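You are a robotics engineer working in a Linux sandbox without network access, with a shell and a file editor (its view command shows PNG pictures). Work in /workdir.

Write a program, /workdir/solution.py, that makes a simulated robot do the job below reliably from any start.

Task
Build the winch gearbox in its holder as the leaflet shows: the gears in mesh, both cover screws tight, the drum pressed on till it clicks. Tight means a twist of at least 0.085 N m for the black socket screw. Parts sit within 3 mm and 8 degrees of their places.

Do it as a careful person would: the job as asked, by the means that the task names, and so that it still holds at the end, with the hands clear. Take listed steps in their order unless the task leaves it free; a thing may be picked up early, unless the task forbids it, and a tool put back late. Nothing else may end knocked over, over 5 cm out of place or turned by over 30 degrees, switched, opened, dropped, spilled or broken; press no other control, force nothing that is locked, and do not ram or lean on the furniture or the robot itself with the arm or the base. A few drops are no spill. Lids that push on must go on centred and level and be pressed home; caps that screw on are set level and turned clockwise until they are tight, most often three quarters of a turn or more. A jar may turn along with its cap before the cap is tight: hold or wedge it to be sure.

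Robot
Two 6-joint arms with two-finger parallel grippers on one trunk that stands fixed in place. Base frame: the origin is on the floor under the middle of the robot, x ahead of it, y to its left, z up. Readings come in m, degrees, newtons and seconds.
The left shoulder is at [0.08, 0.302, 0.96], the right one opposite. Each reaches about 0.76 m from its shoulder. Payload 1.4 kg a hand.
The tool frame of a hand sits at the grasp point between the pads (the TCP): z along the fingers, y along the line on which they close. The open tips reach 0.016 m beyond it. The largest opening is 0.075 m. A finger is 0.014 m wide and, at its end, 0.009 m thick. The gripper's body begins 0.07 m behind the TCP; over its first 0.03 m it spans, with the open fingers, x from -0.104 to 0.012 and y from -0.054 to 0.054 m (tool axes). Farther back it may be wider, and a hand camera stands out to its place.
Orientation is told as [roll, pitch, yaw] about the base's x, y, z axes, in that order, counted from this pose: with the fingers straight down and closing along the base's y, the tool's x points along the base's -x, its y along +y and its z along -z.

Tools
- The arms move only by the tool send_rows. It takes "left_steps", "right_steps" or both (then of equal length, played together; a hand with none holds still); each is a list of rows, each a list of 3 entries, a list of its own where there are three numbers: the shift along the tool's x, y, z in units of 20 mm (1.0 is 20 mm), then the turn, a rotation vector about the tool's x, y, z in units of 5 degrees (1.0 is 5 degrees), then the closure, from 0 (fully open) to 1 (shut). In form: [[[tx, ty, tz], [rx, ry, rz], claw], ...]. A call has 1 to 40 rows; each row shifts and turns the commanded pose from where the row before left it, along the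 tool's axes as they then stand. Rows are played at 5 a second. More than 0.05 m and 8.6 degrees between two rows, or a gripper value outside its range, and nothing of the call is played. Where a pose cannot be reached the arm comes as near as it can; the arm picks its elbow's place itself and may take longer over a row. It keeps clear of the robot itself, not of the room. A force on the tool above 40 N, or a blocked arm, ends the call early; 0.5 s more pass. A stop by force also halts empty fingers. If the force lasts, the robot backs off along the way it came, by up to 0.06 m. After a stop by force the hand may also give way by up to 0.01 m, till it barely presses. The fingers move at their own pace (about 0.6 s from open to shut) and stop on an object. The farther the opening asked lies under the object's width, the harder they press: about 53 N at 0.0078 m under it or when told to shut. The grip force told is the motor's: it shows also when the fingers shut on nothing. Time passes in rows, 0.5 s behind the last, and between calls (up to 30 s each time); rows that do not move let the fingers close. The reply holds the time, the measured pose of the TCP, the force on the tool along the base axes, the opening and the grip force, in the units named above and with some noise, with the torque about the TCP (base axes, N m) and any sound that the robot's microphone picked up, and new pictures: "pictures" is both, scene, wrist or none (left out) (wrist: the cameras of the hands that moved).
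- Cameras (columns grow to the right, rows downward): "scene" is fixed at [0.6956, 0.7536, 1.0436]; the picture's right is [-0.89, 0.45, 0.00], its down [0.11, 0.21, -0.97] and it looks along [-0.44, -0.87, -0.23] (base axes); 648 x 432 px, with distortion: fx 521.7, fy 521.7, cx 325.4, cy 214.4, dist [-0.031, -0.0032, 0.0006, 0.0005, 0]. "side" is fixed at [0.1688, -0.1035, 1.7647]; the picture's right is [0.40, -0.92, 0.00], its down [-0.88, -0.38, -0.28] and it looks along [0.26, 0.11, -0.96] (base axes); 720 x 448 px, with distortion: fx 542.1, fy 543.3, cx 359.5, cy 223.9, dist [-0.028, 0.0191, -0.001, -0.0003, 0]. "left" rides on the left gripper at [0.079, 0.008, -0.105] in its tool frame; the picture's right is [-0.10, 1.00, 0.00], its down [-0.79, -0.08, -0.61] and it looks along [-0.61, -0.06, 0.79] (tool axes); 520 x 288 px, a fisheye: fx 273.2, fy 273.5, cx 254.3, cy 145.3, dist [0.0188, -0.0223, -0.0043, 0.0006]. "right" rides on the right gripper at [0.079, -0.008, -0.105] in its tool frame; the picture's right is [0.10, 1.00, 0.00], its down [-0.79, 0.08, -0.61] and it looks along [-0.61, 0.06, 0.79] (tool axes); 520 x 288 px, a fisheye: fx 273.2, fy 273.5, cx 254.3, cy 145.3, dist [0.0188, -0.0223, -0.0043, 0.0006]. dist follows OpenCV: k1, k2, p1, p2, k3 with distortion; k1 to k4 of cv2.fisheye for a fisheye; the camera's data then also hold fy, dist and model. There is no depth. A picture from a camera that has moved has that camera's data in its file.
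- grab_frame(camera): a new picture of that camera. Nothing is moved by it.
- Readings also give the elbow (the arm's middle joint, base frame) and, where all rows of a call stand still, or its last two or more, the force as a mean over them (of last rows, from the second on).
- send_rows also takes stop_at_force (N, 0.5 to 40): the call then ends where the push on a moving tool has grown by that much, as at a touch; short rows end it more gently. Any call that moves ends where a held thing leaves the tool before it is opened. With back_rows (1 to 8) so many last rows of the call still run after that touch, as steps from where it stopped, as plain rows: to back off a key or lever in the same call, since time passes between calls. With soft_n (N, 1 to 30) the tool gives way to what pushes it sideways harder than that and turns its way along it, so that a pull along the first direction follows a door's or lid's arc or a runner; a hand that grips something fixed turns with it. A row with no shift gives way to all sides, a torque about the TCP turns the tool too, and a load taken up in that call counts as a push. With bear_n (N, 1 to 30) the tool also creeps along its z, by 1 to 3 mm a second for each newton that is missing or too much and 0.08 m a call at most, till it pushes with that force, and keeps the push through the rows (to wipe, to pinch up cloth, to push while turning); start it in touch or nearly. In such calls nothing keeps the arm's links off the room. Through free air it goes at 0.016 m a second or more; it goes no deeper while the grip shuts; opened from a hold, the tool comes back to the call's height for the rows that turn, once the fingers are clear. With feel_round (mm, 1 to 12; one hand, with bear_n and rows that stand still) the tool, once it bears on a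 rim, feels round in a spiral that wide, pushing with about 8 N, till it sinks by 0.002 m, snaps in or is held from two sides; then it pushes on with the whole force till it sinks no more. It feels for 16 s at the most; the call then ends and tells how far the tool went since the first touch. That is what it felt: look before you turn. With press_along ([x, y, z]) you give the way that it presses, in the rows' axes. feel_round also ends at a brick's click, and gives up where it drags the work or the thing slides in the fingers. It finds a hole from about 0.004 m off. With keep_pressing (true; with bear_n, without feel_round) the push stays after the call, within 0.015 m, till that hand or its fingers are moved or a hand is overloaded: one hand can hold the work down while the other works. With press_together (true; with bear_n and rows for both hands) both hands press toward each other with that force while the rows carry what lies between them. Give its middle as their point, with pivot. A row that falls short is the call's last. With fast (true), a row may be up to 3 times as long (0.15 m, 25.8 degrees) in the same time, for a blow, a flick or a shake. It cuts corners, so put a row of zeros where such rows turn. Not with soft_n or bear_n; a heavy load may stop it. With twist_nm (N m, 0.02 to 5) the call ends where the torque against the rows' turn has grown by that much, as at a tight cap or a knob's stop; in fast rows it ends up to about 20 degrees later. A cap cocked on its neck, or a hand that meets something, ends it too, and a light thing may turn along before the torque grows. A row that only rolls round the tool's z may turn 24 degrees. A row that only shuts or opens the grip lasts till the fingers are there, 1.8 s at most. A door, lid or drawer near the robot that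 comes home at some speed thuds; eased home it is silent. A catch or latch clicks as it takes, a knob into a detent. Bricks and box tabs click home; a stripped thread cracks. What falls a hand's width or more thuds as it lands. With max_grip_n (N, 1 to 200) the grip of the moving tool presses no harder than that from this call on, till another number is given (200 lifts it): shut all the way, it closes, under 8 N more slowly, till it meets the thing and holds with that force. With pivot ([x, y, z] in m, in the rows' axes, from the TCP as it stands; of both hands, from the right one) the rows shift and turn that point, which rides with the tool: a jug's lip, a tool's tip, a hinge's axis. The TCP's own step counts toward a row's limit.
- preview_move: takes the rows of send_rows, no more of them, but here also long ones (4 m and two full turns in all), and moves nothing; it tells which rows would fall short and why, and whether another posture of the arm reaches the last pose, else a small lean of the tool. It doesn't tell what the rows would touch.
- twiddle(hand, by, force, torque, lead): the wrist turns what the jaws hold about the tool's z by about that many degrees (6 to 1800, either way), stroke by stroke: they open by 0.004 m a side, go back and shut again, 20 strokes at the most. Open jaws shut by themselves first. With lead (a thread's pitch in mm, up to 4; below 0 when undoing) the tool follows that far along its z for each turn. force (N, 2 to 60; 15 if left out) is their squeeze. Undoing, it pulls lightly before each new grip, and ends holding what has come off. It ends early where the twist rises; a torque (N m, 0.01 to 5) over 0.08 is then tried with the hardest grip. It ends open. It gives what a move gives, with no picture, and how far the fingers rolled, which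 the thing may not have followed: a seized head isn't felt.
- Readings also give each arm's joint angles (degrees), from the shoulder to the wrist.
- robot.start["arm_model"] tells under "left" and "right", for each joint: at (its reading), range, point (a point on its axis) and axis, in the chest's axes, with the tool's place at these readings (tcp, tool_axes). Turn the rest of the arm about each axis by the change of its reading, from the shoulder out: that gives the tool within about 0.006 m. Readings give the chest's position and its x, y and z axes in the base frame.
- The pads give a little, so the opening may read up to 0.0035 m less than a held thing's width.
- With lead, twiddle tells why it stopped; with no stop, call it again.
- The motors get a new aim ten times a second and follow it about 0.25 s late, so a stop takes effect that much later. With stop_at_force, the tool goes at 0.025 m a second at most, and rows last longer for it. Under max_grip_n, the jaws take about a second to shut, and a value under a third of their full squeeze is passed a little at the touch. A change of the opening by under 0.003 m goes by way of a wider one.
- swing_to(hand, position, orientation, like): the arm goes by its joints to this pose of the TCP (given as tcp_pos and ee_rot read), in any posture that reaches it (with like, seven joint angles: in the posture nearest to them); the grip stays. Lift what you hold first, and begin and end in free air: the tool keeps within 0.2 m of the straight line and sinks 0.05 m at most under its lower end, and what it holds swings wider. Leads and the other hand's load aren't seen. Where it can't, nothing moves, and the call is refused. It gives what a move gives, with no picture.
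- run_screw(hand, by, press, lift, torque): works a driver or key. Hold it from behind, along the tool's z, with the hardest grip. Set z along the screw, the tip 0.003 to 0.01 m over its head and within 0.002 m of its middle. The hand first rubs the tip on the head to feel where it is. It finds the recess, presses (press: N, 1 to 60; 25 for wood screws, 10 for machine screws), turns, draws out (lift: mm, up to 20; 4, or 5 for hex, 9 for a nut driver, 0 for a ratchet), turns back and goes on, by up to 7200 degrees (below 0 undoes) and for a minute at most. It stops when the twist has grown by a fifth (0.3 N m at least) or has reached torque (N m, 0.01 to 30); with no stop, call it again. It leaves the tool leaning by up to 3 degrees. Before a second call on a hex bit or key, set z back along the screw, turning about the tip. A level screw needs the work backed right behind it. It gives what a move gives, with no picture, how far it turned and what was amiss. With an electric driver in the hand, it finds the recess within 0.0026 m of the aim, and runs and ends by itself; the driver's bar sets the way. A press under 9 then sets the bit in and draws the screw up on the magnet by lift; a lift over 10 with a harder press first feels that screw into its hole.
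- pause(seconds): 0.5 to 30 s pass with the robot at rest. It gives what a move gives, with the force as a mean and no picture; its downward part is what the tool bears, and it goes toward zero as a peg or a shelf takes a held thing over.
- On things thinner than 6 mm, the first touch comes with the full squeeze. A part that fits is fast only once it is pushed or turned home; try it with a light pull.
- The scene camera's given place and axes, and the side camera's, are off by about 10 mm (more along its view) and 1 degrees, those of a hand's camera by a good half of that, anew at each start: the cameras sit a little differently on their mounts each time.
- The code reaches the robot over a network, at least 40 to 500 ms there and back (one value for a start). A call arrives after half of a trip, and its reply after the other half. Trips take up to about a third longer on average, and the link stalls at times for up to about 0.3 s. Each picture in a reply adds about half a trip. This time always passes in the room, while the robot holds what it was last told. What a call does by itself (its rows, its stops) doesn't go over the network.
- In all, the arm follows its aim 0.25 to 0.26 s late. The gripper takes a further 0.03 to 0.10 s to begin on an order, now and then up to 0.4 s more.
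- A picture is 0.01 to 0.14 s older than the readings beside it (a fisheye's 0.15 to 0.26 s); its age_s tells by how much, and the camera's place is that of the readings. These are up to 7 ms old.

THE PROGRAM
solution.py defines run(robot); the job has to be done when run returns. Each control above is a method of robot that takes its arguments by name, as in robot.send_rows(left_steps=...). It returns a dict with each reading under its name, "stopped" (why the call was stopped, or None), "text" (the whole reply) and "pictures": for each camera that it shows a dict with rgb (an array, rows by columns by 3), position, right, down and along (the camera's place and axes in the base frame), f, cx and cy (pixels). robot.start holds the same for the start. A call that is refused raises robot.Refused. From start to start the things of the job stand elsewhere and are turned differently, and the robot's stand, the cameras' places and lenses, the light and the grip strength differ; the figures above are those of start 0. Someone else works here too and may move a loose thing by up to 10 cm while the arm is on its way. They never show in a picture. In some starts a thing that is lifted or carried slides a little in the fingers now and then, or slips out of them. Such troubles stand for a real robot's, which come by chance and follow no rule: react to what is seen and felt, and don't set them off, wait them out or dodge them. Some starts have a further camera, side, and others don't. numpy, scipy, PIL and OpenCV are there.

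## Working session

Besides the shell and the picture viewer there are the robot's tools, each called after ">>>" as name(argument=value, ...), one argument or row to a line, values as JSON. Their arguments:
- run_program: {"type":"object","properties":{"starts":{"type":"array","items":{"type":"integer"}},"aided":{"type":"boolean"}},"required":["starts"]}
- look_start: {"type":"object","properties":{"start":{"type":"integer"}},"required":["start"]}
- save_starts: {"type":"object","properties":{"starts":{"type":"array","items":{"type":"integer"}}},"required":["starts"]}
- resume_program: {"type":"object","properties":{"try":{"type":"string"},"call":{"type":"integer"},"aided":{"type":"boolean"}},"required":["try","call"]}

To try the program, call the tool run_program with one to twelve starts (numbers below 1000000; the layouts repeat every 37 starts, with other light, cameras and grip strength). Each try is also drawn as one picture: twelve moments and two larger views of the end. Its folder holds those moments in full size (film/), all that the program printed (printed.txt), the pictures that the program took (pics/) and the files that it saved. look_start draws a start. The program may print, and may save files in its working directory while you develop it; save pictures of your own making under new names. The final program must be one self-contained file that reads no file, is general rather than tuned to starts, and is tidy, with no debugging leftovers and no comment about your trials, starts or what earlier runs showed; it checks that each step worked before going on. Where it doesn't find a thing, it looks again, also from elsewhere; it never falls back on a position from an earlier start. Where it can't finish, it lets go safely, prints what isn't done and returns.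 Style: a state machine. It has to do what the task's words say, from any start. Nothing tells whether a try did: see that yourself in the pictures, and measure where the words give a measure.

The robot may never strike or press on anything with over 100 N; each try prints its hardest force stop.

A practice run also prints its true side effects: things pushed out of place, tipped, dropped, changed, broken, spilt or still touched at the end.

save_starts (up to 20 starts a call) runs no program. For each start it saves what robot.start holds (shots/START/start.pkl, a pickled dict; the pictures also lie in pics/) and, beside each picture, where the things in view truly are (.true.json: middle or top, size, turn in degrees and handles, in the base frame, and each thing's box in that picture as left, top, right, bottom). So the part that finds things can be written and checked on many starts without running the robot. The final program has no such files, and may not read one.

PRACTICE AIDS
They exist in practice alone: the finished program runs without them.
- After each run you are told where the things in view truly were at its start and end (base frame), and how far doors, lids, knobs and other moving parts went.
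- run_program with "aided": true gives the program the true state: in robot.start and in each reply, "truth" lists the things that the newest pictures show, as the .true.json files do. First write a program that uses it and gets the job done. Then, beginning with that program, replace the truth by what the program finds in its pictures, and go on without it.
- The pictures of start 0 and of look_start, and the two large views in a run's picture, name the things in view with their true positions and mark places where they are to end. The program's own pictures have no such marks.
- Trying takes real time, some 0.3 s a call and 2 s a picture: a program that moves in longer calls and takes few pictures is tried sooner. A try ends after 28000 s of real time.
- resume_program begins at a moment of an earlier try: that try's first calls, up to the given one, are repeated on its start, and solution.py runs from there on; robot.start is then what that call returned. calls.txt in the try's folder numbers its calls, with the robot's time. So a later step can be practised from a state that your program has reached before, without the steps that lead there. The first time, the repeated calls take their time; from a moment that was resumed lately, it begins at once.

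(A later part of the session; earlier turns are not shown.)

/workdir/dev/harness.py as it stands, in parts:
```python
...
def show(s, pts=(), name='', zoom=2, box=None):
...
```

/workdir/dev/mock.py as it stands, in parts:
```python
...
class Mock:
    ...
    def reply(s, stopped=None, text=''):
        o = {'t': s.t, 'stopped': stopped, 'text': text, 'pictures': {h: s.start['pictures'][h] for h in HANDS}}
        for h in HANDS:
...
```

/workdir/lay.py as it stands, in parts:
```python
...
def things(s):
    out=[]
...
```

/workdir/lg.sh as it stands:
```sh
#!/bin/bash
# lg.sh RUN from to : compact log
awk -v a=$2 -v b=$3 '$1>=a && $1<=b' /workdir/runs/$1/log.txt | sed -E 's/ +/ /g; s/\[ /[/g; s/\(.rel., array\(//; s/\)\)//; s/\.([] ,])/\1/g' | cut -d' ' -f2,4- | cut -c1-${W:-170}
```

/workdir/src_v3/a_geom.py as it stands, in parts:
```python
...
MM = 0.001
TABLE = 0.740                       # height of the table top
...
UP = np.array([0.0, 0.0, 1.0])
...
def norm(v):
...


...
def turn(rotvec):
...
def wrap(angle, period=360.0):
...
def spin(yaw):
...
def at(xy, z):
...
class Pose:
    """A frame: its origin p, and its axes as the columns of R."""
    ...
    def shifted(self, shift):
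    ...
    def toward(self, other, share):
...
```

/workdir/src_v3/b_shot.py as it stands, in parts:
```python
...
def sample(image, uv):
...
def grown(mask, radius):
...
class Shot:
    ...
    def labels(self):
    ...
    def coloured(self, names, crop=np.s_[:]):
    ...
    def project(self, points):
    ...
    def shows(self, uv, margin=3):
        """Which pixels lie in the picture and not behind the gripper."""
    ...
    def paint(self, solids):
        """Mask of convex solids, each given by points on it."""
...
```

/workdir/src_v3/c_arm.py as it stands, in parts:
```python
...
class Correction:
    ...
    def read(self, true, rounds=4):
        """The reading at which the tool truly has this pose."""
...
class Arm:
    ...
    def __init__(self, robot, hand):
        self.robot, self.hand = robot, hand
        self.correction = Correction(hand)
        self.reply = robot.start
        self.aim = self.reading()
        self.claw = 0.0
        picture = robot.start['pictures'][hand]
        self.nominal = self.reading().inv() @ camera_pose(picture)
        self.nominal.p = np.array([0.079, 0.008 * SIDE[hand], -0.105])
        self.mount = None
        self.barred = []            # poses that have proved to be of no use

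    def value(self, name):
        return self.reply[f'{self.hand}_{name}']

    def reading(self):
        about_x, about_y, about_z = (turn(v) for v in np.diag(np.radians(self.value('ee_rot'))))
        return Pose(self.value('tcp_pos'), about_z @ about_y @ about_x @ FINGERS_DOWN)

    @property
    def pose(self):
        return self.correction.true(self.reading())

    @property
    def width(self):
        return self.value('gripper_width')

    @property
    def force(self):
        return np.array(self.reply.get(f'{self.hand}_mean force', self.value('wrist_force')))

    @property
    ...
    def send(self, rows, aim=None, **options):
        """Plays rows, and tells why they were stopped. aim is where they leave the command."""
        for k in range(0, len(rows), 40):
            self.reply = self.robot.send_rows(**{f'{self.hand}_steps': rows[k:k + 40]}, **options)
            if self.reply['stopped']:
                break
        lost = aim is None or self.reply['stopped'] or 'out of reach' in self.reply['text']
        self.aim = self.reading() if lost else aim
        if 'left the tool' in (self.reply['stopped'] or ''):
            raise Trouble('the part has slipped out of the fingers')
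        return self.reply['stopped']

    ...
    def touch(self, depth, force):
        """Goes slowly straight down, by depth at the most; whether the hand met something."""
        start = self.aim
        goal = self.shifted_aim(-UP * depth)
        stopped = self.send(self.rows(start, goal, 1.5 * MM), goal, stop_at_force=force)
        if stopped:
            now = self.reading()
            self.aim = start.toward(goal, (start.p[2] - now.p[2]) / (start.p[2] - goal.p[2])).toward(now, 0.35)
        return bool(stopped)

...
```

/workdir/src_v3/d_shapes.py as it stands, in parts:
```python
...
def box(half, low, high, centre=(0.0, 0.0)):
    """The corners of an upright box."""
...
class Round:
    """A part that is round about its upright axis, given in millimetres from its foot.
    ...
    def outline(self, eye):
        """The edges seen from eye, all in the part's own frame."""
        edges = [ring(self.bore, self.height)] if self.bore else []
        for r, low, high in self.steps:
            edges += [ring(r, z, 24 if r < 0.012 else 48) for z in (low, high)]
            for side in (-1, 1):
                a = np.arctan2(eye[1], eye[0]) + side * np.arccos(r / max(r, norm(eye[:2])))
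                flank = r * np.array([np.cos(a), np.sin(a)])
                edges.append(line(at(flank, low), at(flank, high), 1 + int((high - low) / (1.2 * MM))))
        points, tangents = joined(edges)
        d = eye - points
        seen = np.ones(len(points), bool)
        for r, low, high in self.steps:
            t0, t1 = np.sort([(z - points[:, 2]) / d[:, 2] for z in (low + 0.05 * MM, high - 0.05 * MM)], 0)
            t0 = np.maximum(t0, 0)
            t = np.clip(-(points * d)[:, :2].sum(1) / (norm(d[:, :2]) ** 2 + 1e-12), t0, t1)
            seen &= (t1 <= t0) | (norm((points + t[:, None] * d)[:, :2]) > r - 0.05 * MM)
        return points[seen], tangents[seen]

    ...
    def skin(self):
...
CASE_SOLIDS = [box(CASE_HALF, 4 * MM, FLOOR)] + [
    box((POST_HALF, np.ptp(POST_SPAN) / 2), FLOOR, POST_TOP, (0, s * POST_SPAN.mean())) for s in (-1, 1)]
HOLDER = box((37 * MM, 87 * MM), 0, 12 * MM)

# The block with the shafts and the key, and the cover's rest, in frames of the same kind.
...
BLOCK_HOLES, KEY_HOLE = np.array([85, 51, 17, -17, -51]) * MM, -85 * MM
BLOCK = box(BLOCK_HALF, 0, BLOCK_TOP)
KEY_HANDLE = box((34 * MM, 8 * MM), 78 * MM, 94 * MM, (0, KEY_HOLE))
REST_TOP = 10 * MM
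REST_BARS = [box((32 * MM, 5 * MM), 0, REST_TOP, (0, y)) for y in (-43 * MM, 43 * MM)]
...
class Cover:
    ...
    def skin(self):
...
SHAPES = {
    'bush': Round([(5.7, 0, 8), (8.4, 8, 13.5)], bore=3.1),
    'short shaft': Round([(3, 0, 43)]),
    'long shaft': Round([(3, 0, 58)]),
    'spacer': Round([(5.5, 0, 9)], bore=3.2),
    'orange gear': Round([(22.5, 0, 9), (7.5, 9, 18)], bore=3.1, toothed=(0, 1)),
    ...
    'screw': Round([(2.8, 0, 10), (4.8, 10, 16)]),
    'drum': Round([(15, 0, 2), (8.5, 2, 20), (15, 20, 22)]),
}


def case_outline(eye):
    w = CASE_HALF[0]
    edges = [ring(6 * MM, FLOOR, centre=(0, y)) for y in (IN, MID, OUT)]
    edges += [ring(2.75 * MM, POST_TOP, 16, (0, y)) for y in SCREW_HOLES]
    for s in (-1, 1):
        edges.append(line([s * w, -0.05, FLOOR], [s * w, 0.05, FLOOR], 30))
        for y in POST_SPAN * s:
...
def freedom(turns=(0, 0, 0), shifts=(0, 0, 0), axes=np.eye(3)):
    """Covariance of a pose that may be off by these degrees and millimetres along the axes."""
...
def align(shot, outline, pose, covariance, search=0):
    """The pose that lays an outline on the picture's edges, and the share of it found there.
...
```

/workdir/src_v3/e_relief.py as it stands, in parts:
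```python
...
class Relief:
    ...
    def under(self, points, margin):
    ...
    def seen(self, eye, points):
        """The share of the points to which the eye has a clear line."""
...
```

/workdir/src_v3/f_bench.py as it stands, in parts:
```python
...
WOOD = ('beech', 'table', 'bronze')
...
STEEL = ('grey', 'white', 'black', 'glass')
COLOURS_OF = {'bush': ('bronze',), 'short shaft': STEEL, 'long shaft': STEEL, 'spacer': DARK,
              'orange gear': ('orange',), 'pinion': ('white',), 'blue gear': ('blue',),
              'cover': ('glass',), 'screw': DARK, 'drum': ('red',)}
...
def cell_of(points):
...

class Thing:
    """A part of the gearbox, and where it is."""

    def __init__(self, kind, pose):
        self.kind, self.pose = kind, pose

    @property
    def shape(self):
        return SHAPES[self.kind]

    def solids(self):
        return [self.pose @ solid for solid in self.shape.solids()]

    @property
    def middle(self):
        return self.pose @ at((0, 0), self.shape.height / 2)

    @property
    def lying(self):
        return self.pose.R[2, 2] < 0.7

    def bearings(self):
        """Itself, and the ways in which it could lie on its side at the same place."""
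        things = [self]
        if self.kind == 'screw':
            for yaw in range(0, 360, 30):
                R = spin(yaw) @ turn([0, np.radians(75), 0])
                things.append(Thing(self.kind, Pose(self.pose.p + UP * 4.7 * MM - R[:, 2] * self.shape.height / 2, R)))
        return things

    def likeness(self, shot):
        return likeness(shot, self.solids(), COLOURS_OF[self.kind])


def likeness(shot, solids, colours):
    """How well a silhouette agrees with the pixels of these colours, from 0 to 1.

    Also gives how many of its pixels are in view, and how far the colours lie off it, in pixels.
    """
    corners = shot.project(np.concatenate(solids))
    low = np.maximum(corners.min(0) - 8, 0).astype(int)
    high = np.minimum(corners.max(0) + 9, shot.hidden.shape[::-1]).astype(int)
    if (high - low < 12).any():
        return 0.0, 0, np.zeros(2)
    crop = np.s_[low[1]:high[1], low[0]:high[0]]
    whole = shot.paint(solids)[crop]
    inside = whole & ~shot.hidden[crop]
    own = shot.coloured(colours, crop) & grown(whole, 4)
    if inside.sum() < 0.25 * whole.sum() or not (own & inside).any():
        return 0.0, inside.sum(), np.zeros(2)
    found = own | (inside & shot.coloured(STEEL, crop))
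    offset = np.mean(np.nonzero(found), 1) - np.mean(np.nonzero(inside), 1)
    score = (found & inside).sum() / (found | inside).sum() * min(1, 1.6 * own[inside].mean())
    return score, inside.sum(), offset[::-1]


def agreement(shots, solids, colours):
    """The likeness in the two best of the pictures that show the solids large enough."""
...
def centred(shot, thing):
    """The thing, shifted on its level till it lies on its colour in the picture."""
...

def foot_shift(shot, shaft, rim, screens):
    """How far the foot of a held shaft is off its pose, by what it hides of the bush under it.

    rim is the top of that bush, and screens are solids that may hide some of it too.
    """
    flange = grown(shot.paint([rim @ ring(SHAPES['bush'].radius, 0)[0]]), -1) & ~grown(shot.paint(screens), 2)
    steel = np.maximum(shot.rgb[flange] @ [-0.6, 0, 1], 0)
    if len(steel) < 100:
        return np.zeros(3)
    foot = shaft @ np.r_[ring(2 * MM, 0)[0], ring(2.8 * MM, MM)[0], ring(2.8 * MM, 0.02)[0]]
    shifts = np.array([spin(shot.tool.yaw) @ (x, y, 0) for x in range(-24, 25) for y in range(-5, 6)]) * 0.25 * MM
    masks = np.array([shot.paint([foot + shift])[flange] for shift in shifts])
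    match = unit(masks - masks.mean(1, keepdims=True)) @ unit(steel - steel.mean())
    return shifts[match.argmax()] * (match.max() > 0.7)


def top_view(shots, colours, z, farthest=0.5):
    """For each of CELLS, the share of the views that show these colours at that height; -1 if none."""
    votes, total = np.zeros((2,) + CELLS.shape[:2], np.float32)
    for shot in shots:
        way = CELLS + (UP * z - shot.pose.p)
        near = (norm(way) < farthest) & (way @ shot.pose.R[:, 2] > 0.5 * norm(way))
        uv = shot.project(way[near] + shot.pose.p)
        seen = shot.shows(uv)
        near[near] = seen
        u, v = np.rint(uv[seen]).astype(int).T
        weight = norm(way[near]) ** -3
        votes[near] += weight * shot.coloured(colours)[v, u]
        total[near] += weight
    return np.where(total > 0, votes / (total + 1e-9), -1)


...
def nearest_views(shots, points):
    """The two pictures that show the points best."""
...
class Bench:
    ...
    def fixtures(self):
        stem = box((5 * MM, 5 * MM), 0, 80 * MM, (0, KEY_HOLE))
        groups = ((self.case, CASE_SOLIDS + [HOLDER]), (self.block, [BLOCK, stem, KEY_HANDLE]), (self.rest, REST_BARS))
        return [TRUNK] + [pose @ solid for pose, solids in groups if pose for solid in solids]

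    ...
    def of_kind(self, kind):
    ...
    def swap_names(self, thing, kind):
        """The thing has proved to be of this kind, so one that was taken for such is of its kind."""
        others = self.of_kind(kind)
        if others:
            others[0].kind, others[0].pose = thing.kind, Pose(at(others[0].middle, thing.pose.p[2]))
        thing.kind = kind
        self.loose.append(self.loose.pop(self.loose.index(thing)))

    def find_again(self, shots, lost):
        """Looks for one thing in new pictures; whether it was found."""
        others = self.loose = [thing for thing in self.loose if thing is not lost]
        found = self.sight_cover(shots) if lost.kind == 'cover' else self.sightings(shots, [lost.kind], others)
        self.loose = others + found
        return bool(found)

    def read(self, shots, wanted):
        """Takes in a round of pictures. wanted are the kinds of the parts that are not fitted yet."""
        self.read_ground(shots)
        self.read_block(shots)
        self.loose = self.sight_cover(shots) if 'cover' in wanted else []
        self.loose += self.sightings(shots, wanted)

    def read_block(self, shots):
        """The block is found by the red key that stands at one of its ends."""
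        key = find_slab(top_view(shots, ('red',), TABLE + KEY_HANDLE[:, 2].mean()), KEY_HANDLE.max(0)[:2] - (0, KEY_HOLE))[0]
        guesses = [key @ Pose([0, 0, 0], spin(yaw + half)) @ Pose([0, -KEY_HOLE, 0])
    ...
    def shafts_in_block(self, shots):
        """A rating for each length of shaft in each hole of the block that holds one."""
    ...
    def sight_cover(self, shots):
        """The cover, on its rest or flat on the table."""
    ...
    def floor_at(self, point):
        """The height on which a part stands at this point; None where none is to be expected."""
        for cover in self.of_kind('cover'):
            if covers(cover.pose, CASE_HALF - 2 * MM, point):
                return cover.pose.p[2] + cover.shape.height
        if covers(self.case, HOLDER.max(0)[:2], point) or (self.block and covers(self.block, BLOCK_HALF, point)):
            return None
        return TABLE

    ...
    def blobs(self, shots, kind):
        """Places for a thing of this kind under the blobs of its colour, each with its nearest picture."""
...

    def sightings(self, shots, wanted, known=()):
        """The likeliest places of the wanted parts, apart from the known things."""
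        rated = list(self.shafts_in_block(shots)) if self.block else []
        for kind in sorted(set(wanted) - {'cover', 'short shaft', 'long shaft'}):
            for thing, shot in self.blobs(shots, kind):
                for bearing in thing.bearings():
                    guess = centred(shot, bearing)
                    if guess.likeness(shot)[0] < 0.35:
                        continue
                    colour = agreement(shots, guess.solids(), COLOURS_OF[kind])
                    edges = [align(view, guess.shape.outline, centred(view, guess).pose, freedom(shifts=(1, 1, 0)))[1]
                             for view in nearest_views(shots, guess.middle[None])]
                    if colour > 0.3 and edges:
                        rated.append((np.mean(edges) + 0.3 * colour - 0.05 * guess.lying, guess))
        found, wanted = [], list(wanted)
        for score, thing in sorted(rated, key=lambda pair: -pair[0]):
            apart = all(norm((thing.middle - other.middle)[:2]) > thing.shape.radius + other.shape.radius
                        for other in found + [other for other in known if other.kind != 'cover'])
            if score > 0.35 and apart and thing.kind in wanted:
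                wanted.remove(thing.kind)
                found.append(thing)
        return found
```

View /workdir/v/a.png

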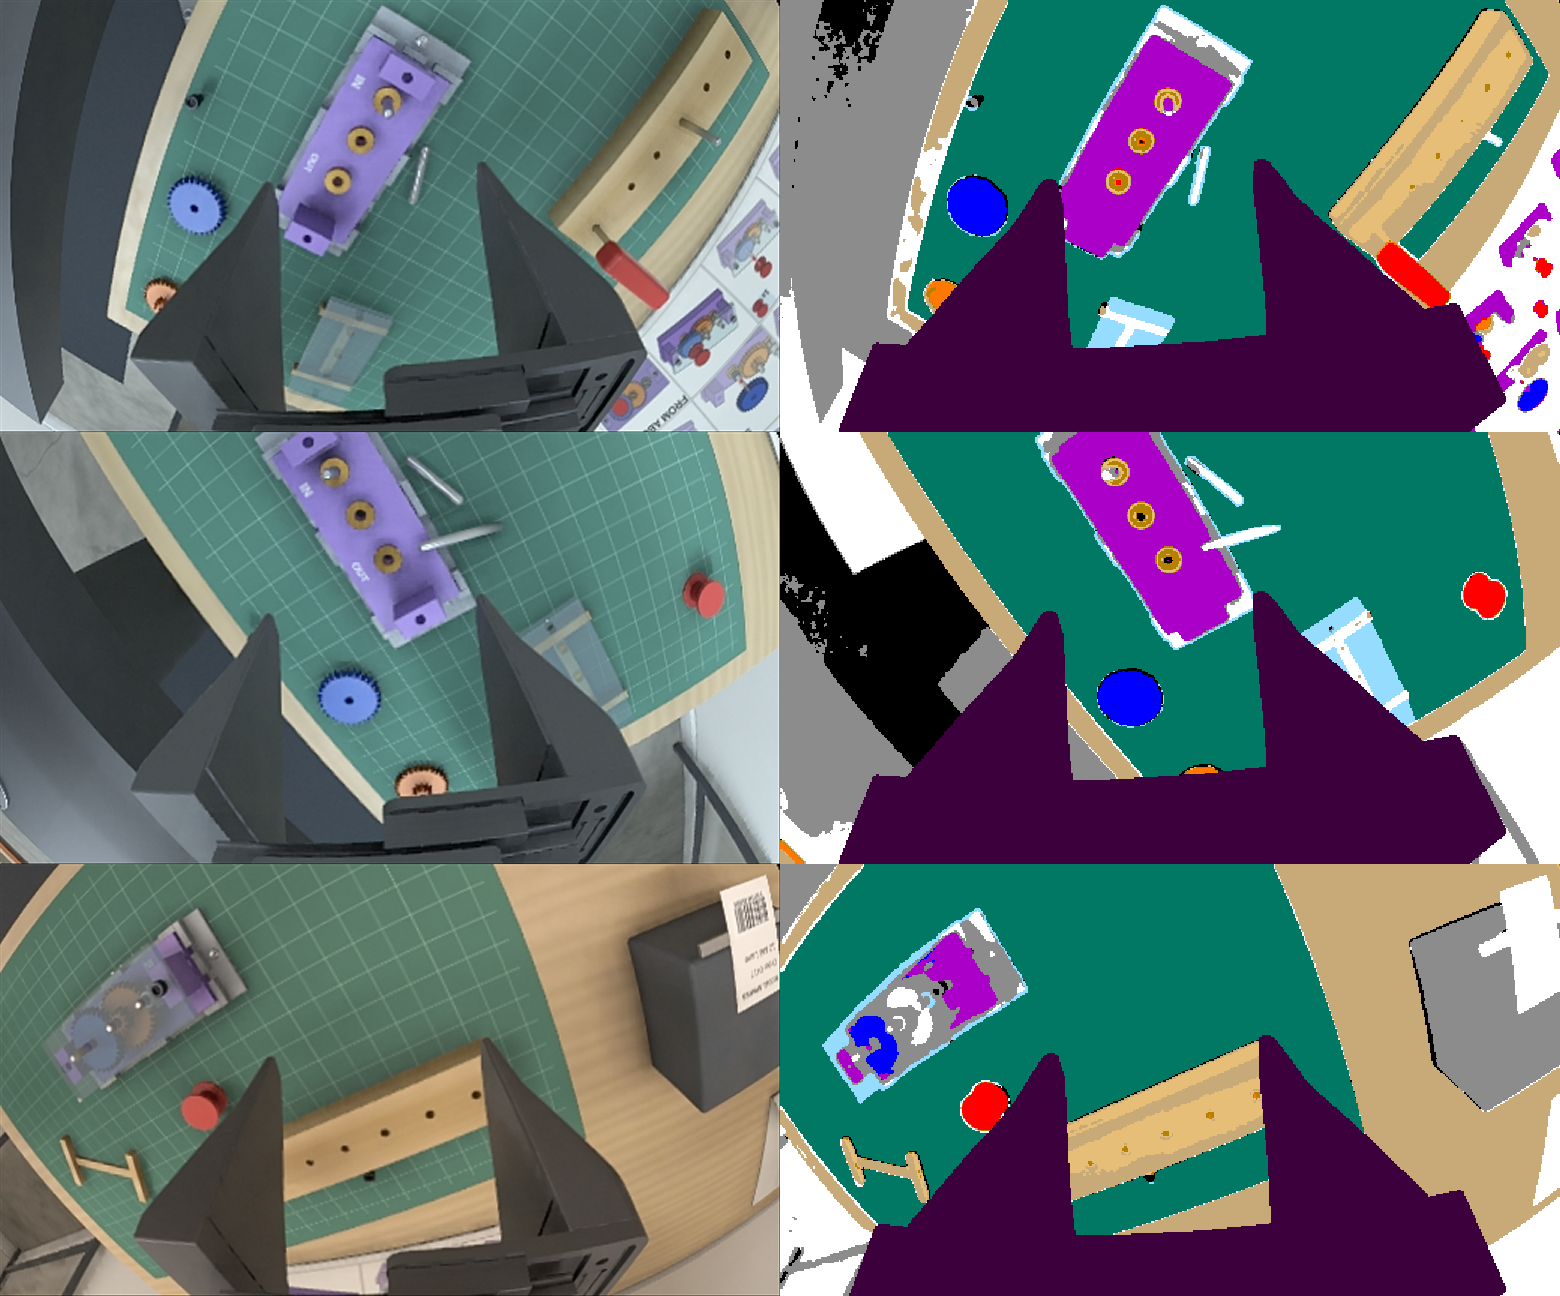

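```bash
cd /workdir && grep -n -i -E "left the tool|slipped|fingers stand" runs/0[23]*/log.txt | cut -c1-170; W=130 ./lg.sh 031_start2 118 136 | grep -v likeness; echo; W=130 ./lg.sh 031_start2 164 176 | grep -v likeness;  echo; W=130 ./lg.sh 031_start2 255 266 | grep -v likeness
```

```text
runs/027_start2/log.txt:119: 111  221.9    STOP stopped in row 1 (left hand): the held thing left the tool; the commanded pose is now the 
runs/027_start2/log.txt:123: 115  226.3 !! TROUBLE the fingers stand 0 mm apart on the bush
runs/028_start2/log.txt:277: 250  437.3 !! TROUBLE the fingers stand 0 mm apart on the spacer
runs/028_start2/log.txt:416: 373  625.0 !! TROUBLE the fingers stand 16 mm apart on the pinion
runs/028_start2/log.txt:479: 422  709.8 !! TROUBLE the fingers stand 43 mm apart on the blue gear
runs/028_start2/log.txt:527: 456  787.3 !! TROUBLE the fingers stand 0 mm apart on the pinion
runs/028_start29/log.txt:317: 298  480.1 !! TROUBLE the fingers stand 0 mm apart on the spacer
runs/028_start29/log.txt:441: 392  634.1 !! TROUBLE the fingers stand 3 mm apart on the cover
runs/031_start2/log.txt:166: 133  385.4 !! TROUBLE the fingers stand 0 mm apart on the short shaft
runs/031_start2/log.txt:351: 263  694.9    STOP stopped in row 5 (right hand): the held thing left the tool; the commanded pose is now the measured one
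runs/031_start2/log.txt:352: 263  694.9 !! TROUBLE the part has slipped out of the fingers
118 thread sink touch 13 [8.3, 2.3, 16.2] F [1 0 3] w 4.30 STOP 
119 thread sink touch 10 [8.5, 2.5, 16.2] F [-0 1 2] w 4.30 STOP 
119 == seat short shaft
120 hop move 5 [6.8, 0.7, 19.6] F [1 2 -1] w 4.30 
121 seat sink touch 13 [8.5, -0.1, 16.5] F [-3 3 -0] w 4.30 STOP 
122 hop move 5 [6.7, 0.6, 20.1] F [2 -0 -0] w 4.30 
123 seat sink touch 13 [8.3, -0.2, 16.3] F [1 1 2] w 4.30 STOP 
124 hop move 5 [6.9, -1.2, 19 ] F [0 0 -1] w 4.30 
125 seat sink touch 12 [7.8, -1.3, 16.1] F [-0 1 3] w 4.30 STOP 
126 let_go set_opening 2 [7.3, -1.4, 15.8] F [1 -1 1] w 13.60 
126 == feel short shaft
127 rise shift 6 [327.3 -53.8 821 ] F [0 0 -2] w 13.60 
128 feel move 7 [321.4 -52.8 823.8] F [1 -1 0] w 0.10 
129 feel touch 17 [322.2 -53.1 814.3] F [-1 2 1] w 0.10 STOP 
130 rise shift 2 [322.1 -53 817.6] F [3 -4 -0] w 0.10 
130 == take_again short shaft
131 take_again set_opening 2 [321.5 -53.1 817.7] F [1 -1 -1] w 13.00 
132 descend move 6 [320.8 -52.9 803.1] F [0 0 2] w 13.00 
133 close_on set_opening 2 [320.9 -53.3 802 ] F [-2 3 1] w 0.00 
133 !! TROUBLE the fingers stand 0 mm apart on the short shaft
133 == recover short shaft
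134 recover set_opening 2 [321 -53.2 802 ] F [-0 0 0] w 20.10 
134 == search short shaft
135 travel move 9 [322.7 -34.6 878 ] F [-3 4 -0] w 75.00 

164 seat sink touch 12 [7 , 1.5, 14.6] F [-2 2 -0] w 4.20 STOP 
165 hop move 4 [5.7, -1.2, 19.6] F [3 -2 -1] w 4.20 
166 seat sink touch 13 [7.3, -2.3, 14.8] F [-2 2 -0] w 4.20 STOP 
167 hop move 5 [6 , -2.1, 17.3] F [4 -3 -0] w 4.20 
168 seat sink touch 11 [7.4, -2.3, 15.2] F [4 -6 2] w 4.20 STOP 
169 let_go set_opening 2 [6.3, -1.2, 13.9] F [4 -4 0] w 13.60 
169 == feel long shaft
170 rise shift 7 [325.4 -83.4 836.6] F [-0 -0 -1] w 13.60 
171 feel move 7 [320.1 -81.4 838.8] F [2 -2 1] w 0.10 
172 feel touch 17 [320 -81.5 815.4] F [-1 -0 1] w 0.10 
173 rise shift 2 [320.2 -81.2 817.7] F [-1 1 -2] w 0.10 
173 !! TROUBLE the long shaft is not at its place
173 == recover long shaft
174 recover set_opening 2 [320.4 -81.3 818.2] F [-1 1 -1] w 19.80 
174 == search long shaft
175 travel move 12 [318.9 -25.2 878 ] F [1 -1 -0] w 74.70 

255 see_thing [398.6 -237.9 750 ] d [0 -0 0.1 0 0.1 -0 ] share 0.66 ([0.408, -0.228, 0.753], 0, -83.0)
255 == grip cover
256 descend move 3 [398.7 -237.4 773.5] F [-2 -0 1] w 68.10 
257 see_thing [398.6 -237.8 750 ] d [0 -0 -0.1 0 0 -0 ] share 0.73 ([0.408, -0.228, 0.753], 0, -83.0)
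258 descend move 3 [399.2 -236.8 766.5] F [-0 -0 2] w 68.10 
259 close_on set_opening 2 [399.3 -237.2 766.5] F [-1 -0 2] w 53.00 
260 see_held [399 -238 750] d [0.2 0.1 -0.1 -0.2 0.7 -0 ] share 0.68 ([0.409, -0.228, 0.753], 0, -83.0)
260 == carry cover
261 travel move 15 [1.8, 0.7, 81.3] F [-2 -3 -0] w 53.00 
262 see_case [319.6 -60 740 ] d [0 -0 0.1 0 -0 0 ] share 0.49 
263 STOP stopped in row 5 (right hand): the held thing left the tool; the commanded pose is now the measured one
263 !! TROUBLE the part has slipped out of the fingers
263 == recover cover
264 recover set_opening 2 [319.3 -59.9 829.6] F [-1 -1 -1] w 68.00 
264 == feel cover
265 rise shift 1 [319.5 -59.2 830.6] F [-1 -1 -1] w 68.00 
266 feel move 8 [319.8 -58.6 832.6] F [-0 -0 2] w 8.20 
```

```bash
cd /workdir && W=120 ./lg.sh 027_start2 103 112 | tail -9; echo; W=120 ./lg.sh 028_start2 244 250 | tail -6; echo;  W=120 ./lg.sh 028_start29 292 298 | tail -5; echo; W=120 ./lg.sh 028_start29 386 392 | tail -5; for r in 027_start2 028_start2 029_start2 030_start2 031_start2 031_start7 032_start1 032_start7 028_start29 029_start29 030_start29; do echo $r $(grep -c "== carry" runs/$r/log.txt) $(grep -c "left the tool" runs/$r/log.txt) $(tail -1 runs/$r/log.txt | cut -c1-12); done
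```

```text
104 twist_in wiggle 8 [319.5 -81.6 754.4] F [3 -2 4] w 15.40 left hand out of reach, approached as far as the arm can: r
105 twist_in wiggle 8 [319.5 -81.6 754.4] F [2 -2 5] w 15.40 left hand out of reach, approached as far as the arm can: r
106 twist_in wiggle 8 [320.2 -80.6 754.5] F [2 -2 5] w 15.40 left hand out of reach, approached as far as the arm can: r
107 twist_in wiggle 8 [320.9 -80.3 754.4] F [2 -2 3] w 15.40 left hand out of reach, approached as far as the arm can: r
108 twist_in move 3 [320.6 -82.5 760.1] F [-3 3 1] w 15.40 
109 see_held [320.8 -83.1 760.4] d [0.3 -0.2 -0 0.1 0.1 0.1] share 0.70 ([0.33, -0.073, 0.768], 2, 90.0)
109 see_case [319.8 -60.4 740 ] d [0 -0 0 0 -0 -0] share 0.74 
110 poise move 2 [322.8 -83.8 758.7] F [-2 1 2] w 0.00 
111 STOP stopped in row 1 (left hand): the held thing left the tool; the commanded pose is now the 

245 == take_again spacer
246 take_again move 8 [316.7 -82.6 783.2] F [-0 0 2] w 17.90 
249 trim 3 miss [0 -0.1 -0 0.3 0.9 -0 ]
250 take_again set_opening 2 [318.9 -80.8 783.9] F [-1 -2 0] w 0.00 
250 !! TROUBLE the fingers stand 0 mm apart on the spacer
250 == recover spacer

295 see_thing [267.9 107.8 740 ] d [0 0 0 -0 -0.4 0 ] share 0.28 ([0.253, 0.269, 0.744], 0, -53.0)
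297 trim 2 miss [-0.2 -0.3 -0.1 1.1 -0.6 -0 ]
298 grip set_opening 2 [270.1 106.1 757.9] F [-1 1 0] w 0.10 
298 !! TROUBLE the fingers stand 0 mm apart on the spacer
298 == recover spacer

388 take_again move 6 [339.5 0 805.8] F [-0 -0 1] w 60.90 
391 trim 3 miss [0.1 -0 -0.1 0.9 0.8 -0.5]
392 take_again set_opening 2 [341.1 1.2 803.3] F [0 0 1] w 3.20 
392 !! TROUBLE the fingers stand 3 mm apart on the cover
392 == recover cover
027_start2 3 1 268 653.0
028_start2 11 0 459 793.7
029_start2 0 0 95 147.9
030_start2 18 0 295 580.4
031_start2 14 1 463 1052.4
031_start7 19 0 735 2605.8
032_start1 13 0 395 925.9
032_start7 15 0 557 1330.1
028_start29 9 0 402 695.3
029_start29 0 0
030_start29 12 0 305 654.5
```

```bash
cd /workdir
python3 - <<'E'
import re
def sub(f, a, b, n=1):
    s=open(f).read(); assert s.count(a)>=1, (f,a); assert n!=1 or s.count(a)==1, (f,a,s.count(a)); open(f,'w').write(s.replace(a,b))
f='src/c_arm.py'
sub(f,"""        self.barred = []            # poses that have proved to be of no use
""","""        self.barred = []            # poses that have proved to be of no use
        self.clicked = False        # whether a catch has been heard since this was last cleared
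""")
sub(f,"""    @property
    def clicked(self):
        return 'click' in self.reply['text']

""","")
sub(f,"""rows[k:k + 40]}, **options)
""","""rows[k:k + 40]}, **options)
            self.clicked |= any(sound in str(self.reply.get('heard')) for sound in ('snap', 'click'))
""")
sub(f,".toward(now, 0.35)",".toward(now, 0.5)")
f='src/d_shapes.py'
sub(f,"HOLDER = box((37 * MM, 87 * MM), 0, 12 * MM)\n","""HOLDER = [box(np.array(half) * MM, 0, top * MM, np.array(centre) * side * MM) for side in (-1, 1)
          for half, top, centre in (((3, 72), 12, (29, 0)), ((32, 3), 12, (0, 69)), ((32, 7), 6, (0, 78)))]
HOLDER_HALF = np.array([37, 87]) * MM
""")
sub(f,"KEY_HANDLE = box(","KEY_STEM = box((5 * MM, 5 * MM), 0, 80 * MM, (0, KEY_HOLE))\nKEY_HANDLE = box(")
sub(f,"""    'drum': Round([(15, 0, 2), (8.5, 2, 20), (15, 20, 22)]),
}
""","""    'drum': Round([(15, 0, 2), (8.5, 2, 20), (15, 20, 22)]),
}
SHAFTS = ('short shaft', 'long shaft')
REVERSIBLE = SHAFTS + ('spacer',)

# The angles from upright at which each part can come to rest on a level face.
LEANS = {kind: (0,) for kind in SHAPES} | {
    'bush': (0, 71, 180), 'short shaft': (90,), 'long shaft': (90,), 'spacer': (0, 90),
    'pinion': (0, 90, 180), 'screw': (0, 75, 180), 'drum': (0, 90)}
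""")
sub(f,"""        d = eye - points
        seen""","""        d = eye - points + 1e-9
        seen""")

f='src/f_bench.py'
s=open(f).read()
a=s.index("class Thing:"); b=s.index("def likeness(shot, solids")
s=s[:a]+'''class Thing:
    """A part of the gearbox, and where it is."""

    def __init__(self, kind, pose):
        self.kind, self.pose = kind, pose
        self.examined = False       # whether it has been measured from two sides where it is

    @property
    def shape(self):
        return SHAPES[self.kind]

    def solids(self):
        return [self.pose @ solid for solid in self.shape.solids()]

    @property
    def middle(self):
        return self.pose @ at((0, 0), self.shape.height / 2)

    @property
    def underside(self):
        return (self.pose @ self.shape.skin())[:, 2].min()

    @property
    def lean(self):
        return np.degrees(np.arccos(np.clip(self.pose.R[2, 2], -1, 1)))

    @property
    def upright(self):
        return self.lean < 8

    def on_level(self, z):
        return Thing(self.kind, self.pose.shifted(UP * (z - self.underside)))

    def rested(self, z=TABLE):
        """Itself as it will lie when it is let go on a level face."""
        lean = min(LEANS[self.kind], key=lambda lean: abs(lean - self.lean))
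        x, y, _ = self.pose.R[:, 2]
        return laid(self.kind, self.middle, np.degrees(np.arctan2(-y, -x)) if lean else self.pose.yaw, lean).on_level(z)

    def reverse(self):
        """Takes its other end for its foot."""
        self.pose = self.pose @ Pose([0, 0, self.shape.height], turn([np.pi, 0, 0]))

    def likeness(self, shot):
        return likeness(shot, self.solids(), COLOURS_OF[self.kind])


def laid(kind, middle, yaw, lean):
    """A thing whose foot is swung from under its middle toward the heading yaw."""
    R = spin(yaw) @ turn([0, -np.radians(lean), 0])
    return Thing(kind, Pose(middle - R[:, 2] * SHAPES[kind].height / 2, R))


def bearings(kind, middle, leans):
    """A thing of this kind in all the ways in which it could lie with these leans."""
    return [laid(kind, middle, yaw, lean) for lean in leans for yaw in range(0, 360, 30 if lean % 180 else 360)]


'''+s[b:]
a=s.index("def foot_shift("); b=s.index("def top_view(")
s=s[:a]+'''def match(shots, thing):
    """How well a thing agrees with all of these pictures."""
    return sum(thing.likeness(shot)[0] for shot in shots) / (len(shots) + 0.3)


def climb(shots, thing, free):
    """The pose near the thing's that agrees best with the pictures; if free, also in height and lean."""
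    def moved(terms):
        return laid(thing.kind, terms[:3], *terms[3:])

    terms = np.r_[thing.middle, thing.pose.yaw, thing.lean]
    steps = np.diag([MM, MM, MM * free, 5 * (free or thing.lean % 179 > 1), 5 * free])
    score = match(shots, thing)
    for scale in (3, 3, 1.5, 1.5, 0.7, 0.7, 0.3):
        for step in [way * step * scale for step in steps[steps.any(1)] for way in (1, -1)]:
            while (better := match(shots, moved(terms + step))) > score:
                score, terms = better, terms + step
    yaw, lean = terms[3], wrap(terms[4])
    return laid(thing.kind, terms[:3], yaw + 180 * (lean < 0), abs(lean))


def edge_share(shots, thing):
    """The share of its edges that the nearest pictures show."""
    return np.mean([align(shot, thing.shape.outline, centred(shot, thing).pose, freedom(shifts=(1, 1, 0)))[1]
                    for shot in nearest_views(shots, thing.middle[None])] or [0])


'''+s[b:]
open(f,'w').write(s)
sub(f,"""        stem = box((5 * MM, 5 * MM), 0, 80 * MM, (0, KEY_HOLE))
        groups = ((self.case, CASE_SOLIDS + [HOLDER]), (self.block, [BLOCK, stem, KEY_HANDLE]), (self.rest, REST_BARS))
""","""        groups = (self.case, CASE_SOLIDS + HOLDER), (self.block, [BLOCK, KEY_STEM, KEY_HANDLE]), (self.rest, REST_BARS)
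""")
sub(f,"""            others[0].kind, others[0].pose = thing.kind, Pose(at(others[0].middle, thing.pose.p[2]))
""","""            others[0].kind, others[0].pose = thing.kind, Pose(at(others[0].middle, others[0].underside))
""")
sub(f,"""        others = self.loose = [thing for thing in self.loose if thing is not lost]
        found = self.sight_cover(shots) if lost.kind == 'cover' else self.sightings(shots, [lost.kind], others)
        self.loose = others + found
        return bool(found)
""","""        self.loose = [thing for thing in self.loose if thing is not lost]
        if lost.kind == 'cover':
            found = self.sight_cover(shots)
        else:
            found = lost.kind in SHAFTS and self.sightings(shots, [lost.kind]) or self.sight_fallen(shots, lost.kind)
        if found:
            lost.pose, lost.examined = found[0].pose, False
            self.loose.append(lost)
        return bool(found)
""")
sub(f,"""        self.loose += self.sightings(shots, wanted)
""","""        self.loose += self.sightings(shots, wanted)
        for kind in wanted:
            if kind != 'cover' and len(self.of_kind(kind)) < wanted.count(kind):
                self.loose += self.sight_fallen(shots, kind)
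""")
sub(f,"HOLDER.max(0)[:2]","HOLDER_HALF")
s=open(f).read()
a=s.index("    def sightings(")
s=s[:a]+'''    def sightings(self, shots, wanted):
        """The likeliest places of the wanted parts as they are laid out, apart from the known things."""
        rated = list(self.shafts_in_block(shots)) if self.block else []
        for kind in sorted(set(wanted) - {'cover', *SHAFTS}):
            for thing, shot in self.blobs(shots, kind):
                for bearing in bearings(kind, thing.middle, LEANS[kind][:2 if kind == 'screw' else 1]):
                    guess = centred(shot, bearing.on_level(thing.pose.p[2]))
                    if guess.likeness(shot)[0] < 0.35:
                        continue
                    colour = agreement(shots, guess.solids(), COLOURS_OF[kind])
                    if colour > 0.3:
                        rated.append((edge_share(shots, guess) + 0.3 * colour - 0.05 * (not guess.upright), guess))
        found, wanted = [], list(wanted)
        for score, thing in sorted(rated, key=lambda pair: -pair[0]):
            apart = all(norm((thing.middle - other.middle)[:2]) > thing.shape.radius + other.shape.radius
                        for other in found + self.loose if other.kind != 'cover')
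            if score > 0.35 and apart and thing.kind in wanted:
                wanted.remove(thing.kind)
                found.append(thing)
        return found

    def without_known(self, shot):
        """The picture without the colours of what is known to be there."""
        pale = ('grey', 'white', 'glass')
        groups = [(thing.solids(), pale if thing.kind == 'cover' else COLOURS_OF[thing.kind] + STEEL)
                  for thing in self.loose + self.fitted]
        for pose, solids, colours in ((self.case, HOLDER, STEEL), (self.block, [BLOCK], WOOD), (self.rest, REST_BARS, WOOD),
                                      (self.block, [KEY_STEM, KEY_HANDLE], STEEL + ('red',))):
            if pose:
                groups.append(([pose @ ((s[:, None] + s) / 2).reshape(-1, 3) for s in solids], colours))
        plain = copy.copy(shot)
        plain.labels = shot.labels.copy()
        for solids, colours in groups:
            plain.labels[grown(shot.paint(solids), 2) & shot.coloured(colours)] = 0
        return plain

    def spots_of(self, shots, kind):
        """Points over the table at which the pictures agree on a blob of this kind's colour."""
        shape, spots = SHAPES[kind], []
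        table = grown(grown(self.bare, 25), -25) & (self.ground == 0)
        masks = [grown(grown(shot.coloured(COLOURS_OF[kind]), -1), 1) for shot in shots]
        blurred = [cv2.GaussianBlur(np.float32(mask), (0, 0), 2.5) for mask in masks]
        for shot, mask in zip(shots, masks):
            _, _, stats, centres = cv2.connectedComponentsWithStats(np.uint8(mask))
            for area, centre in zip(stats[1:, cv2.CC_STAT_AREA], centres[1:]):
                points = shot.on_level(centre, TABLE + np.arange(3, 60, 2) * MM)
                away = norm(points[0] - shot.pose.p)
                size = area * (away / shot.focal[0]) ** 2 / (shape.radius * (1.8 * shape.radius + shape.height))
                if away < 0.42 and 0.2 < size < 3 and table[cell_of(points[0])]:
                    support = sum(sample(image, view.project(points)[None])[0] * view.shows(view.project(points))
                                  for view, image in zip(shots, blurred)) - 3 * (points[:, 2] - TABLE)
                    spots.append((support.max() * min(size, 0.7), points[support.argmax()]))
        kept = []
        for _, spot in sorted(spots, key=lambda spot: -spot[0]):
            if all(norm(spot - other) > 6 * MM for other in kept):
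                kept.append(spot)
        return kept[:8]

    def sight_fallen(self, shots, kind):
        """A part that may lie anywhere and in any way, in a list; that is empty if none is in view."""
        relief, rated = self.relief(), []
        shots = [self.without_known(shot) for shot in shots]
        for spot in self.spots_of(shots, kind):
            views = sorted((shot for shot in shots if shot.shows(shot.project(spot))
                            and relief.seen(shot.pose.p, spot[None] + UP * 3 * MM)),
                           key=lambda shot: norm(shot.pose.p - spot))[:3]
            guesses = []
            for z in {TABLE, relief.under(spot, 1)} if views else ():
                for lean in LEANS[kind]:
                    starts = [centred(views[0], thing.on_level(z)) for thing in bearings(kind, spot, [lean])]
                    guesses.append(climb(views, max(starts, key=lambda thing: match(views, thing)), False))
            rated += [(match(views, thing) + edge_share(views, thing) - 0.04 * (not thing.upright), thing) for thing in guesses]
            if len(views) > 1:
                starts = bearings(kind, spot, LEANS[kind])
                thing = climb(views, max(starts, key=lambda thing: match(views, thing)), True)
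                if relief.under(thing.pose @ thing.shape.skin(), 2).max() > max(thing.underside, TABLE) + 3 * MM:
                    rated.append((match(views, thing) + edge_share(views, thing) - 0.12, thing))
        return [thing for score, thing in sorted(rated, key=lambda pair: -pair[0])[:1] if score > 0.7]
'''
open(f,'w').write(s)
E
grep -n "def on_level" -A4 src/b_shot.py
```

```text
66:    def on_level(self, uv, z):
67-        d = self.rays(uv) @ self.pose.R.T
68-        return self.pose.p + d * ((z - self.pose.p[2]) / np.minimum(d[..., 2], -0.02))[..., None]
69-
70-    def shows(self, uv, margin=3):
```

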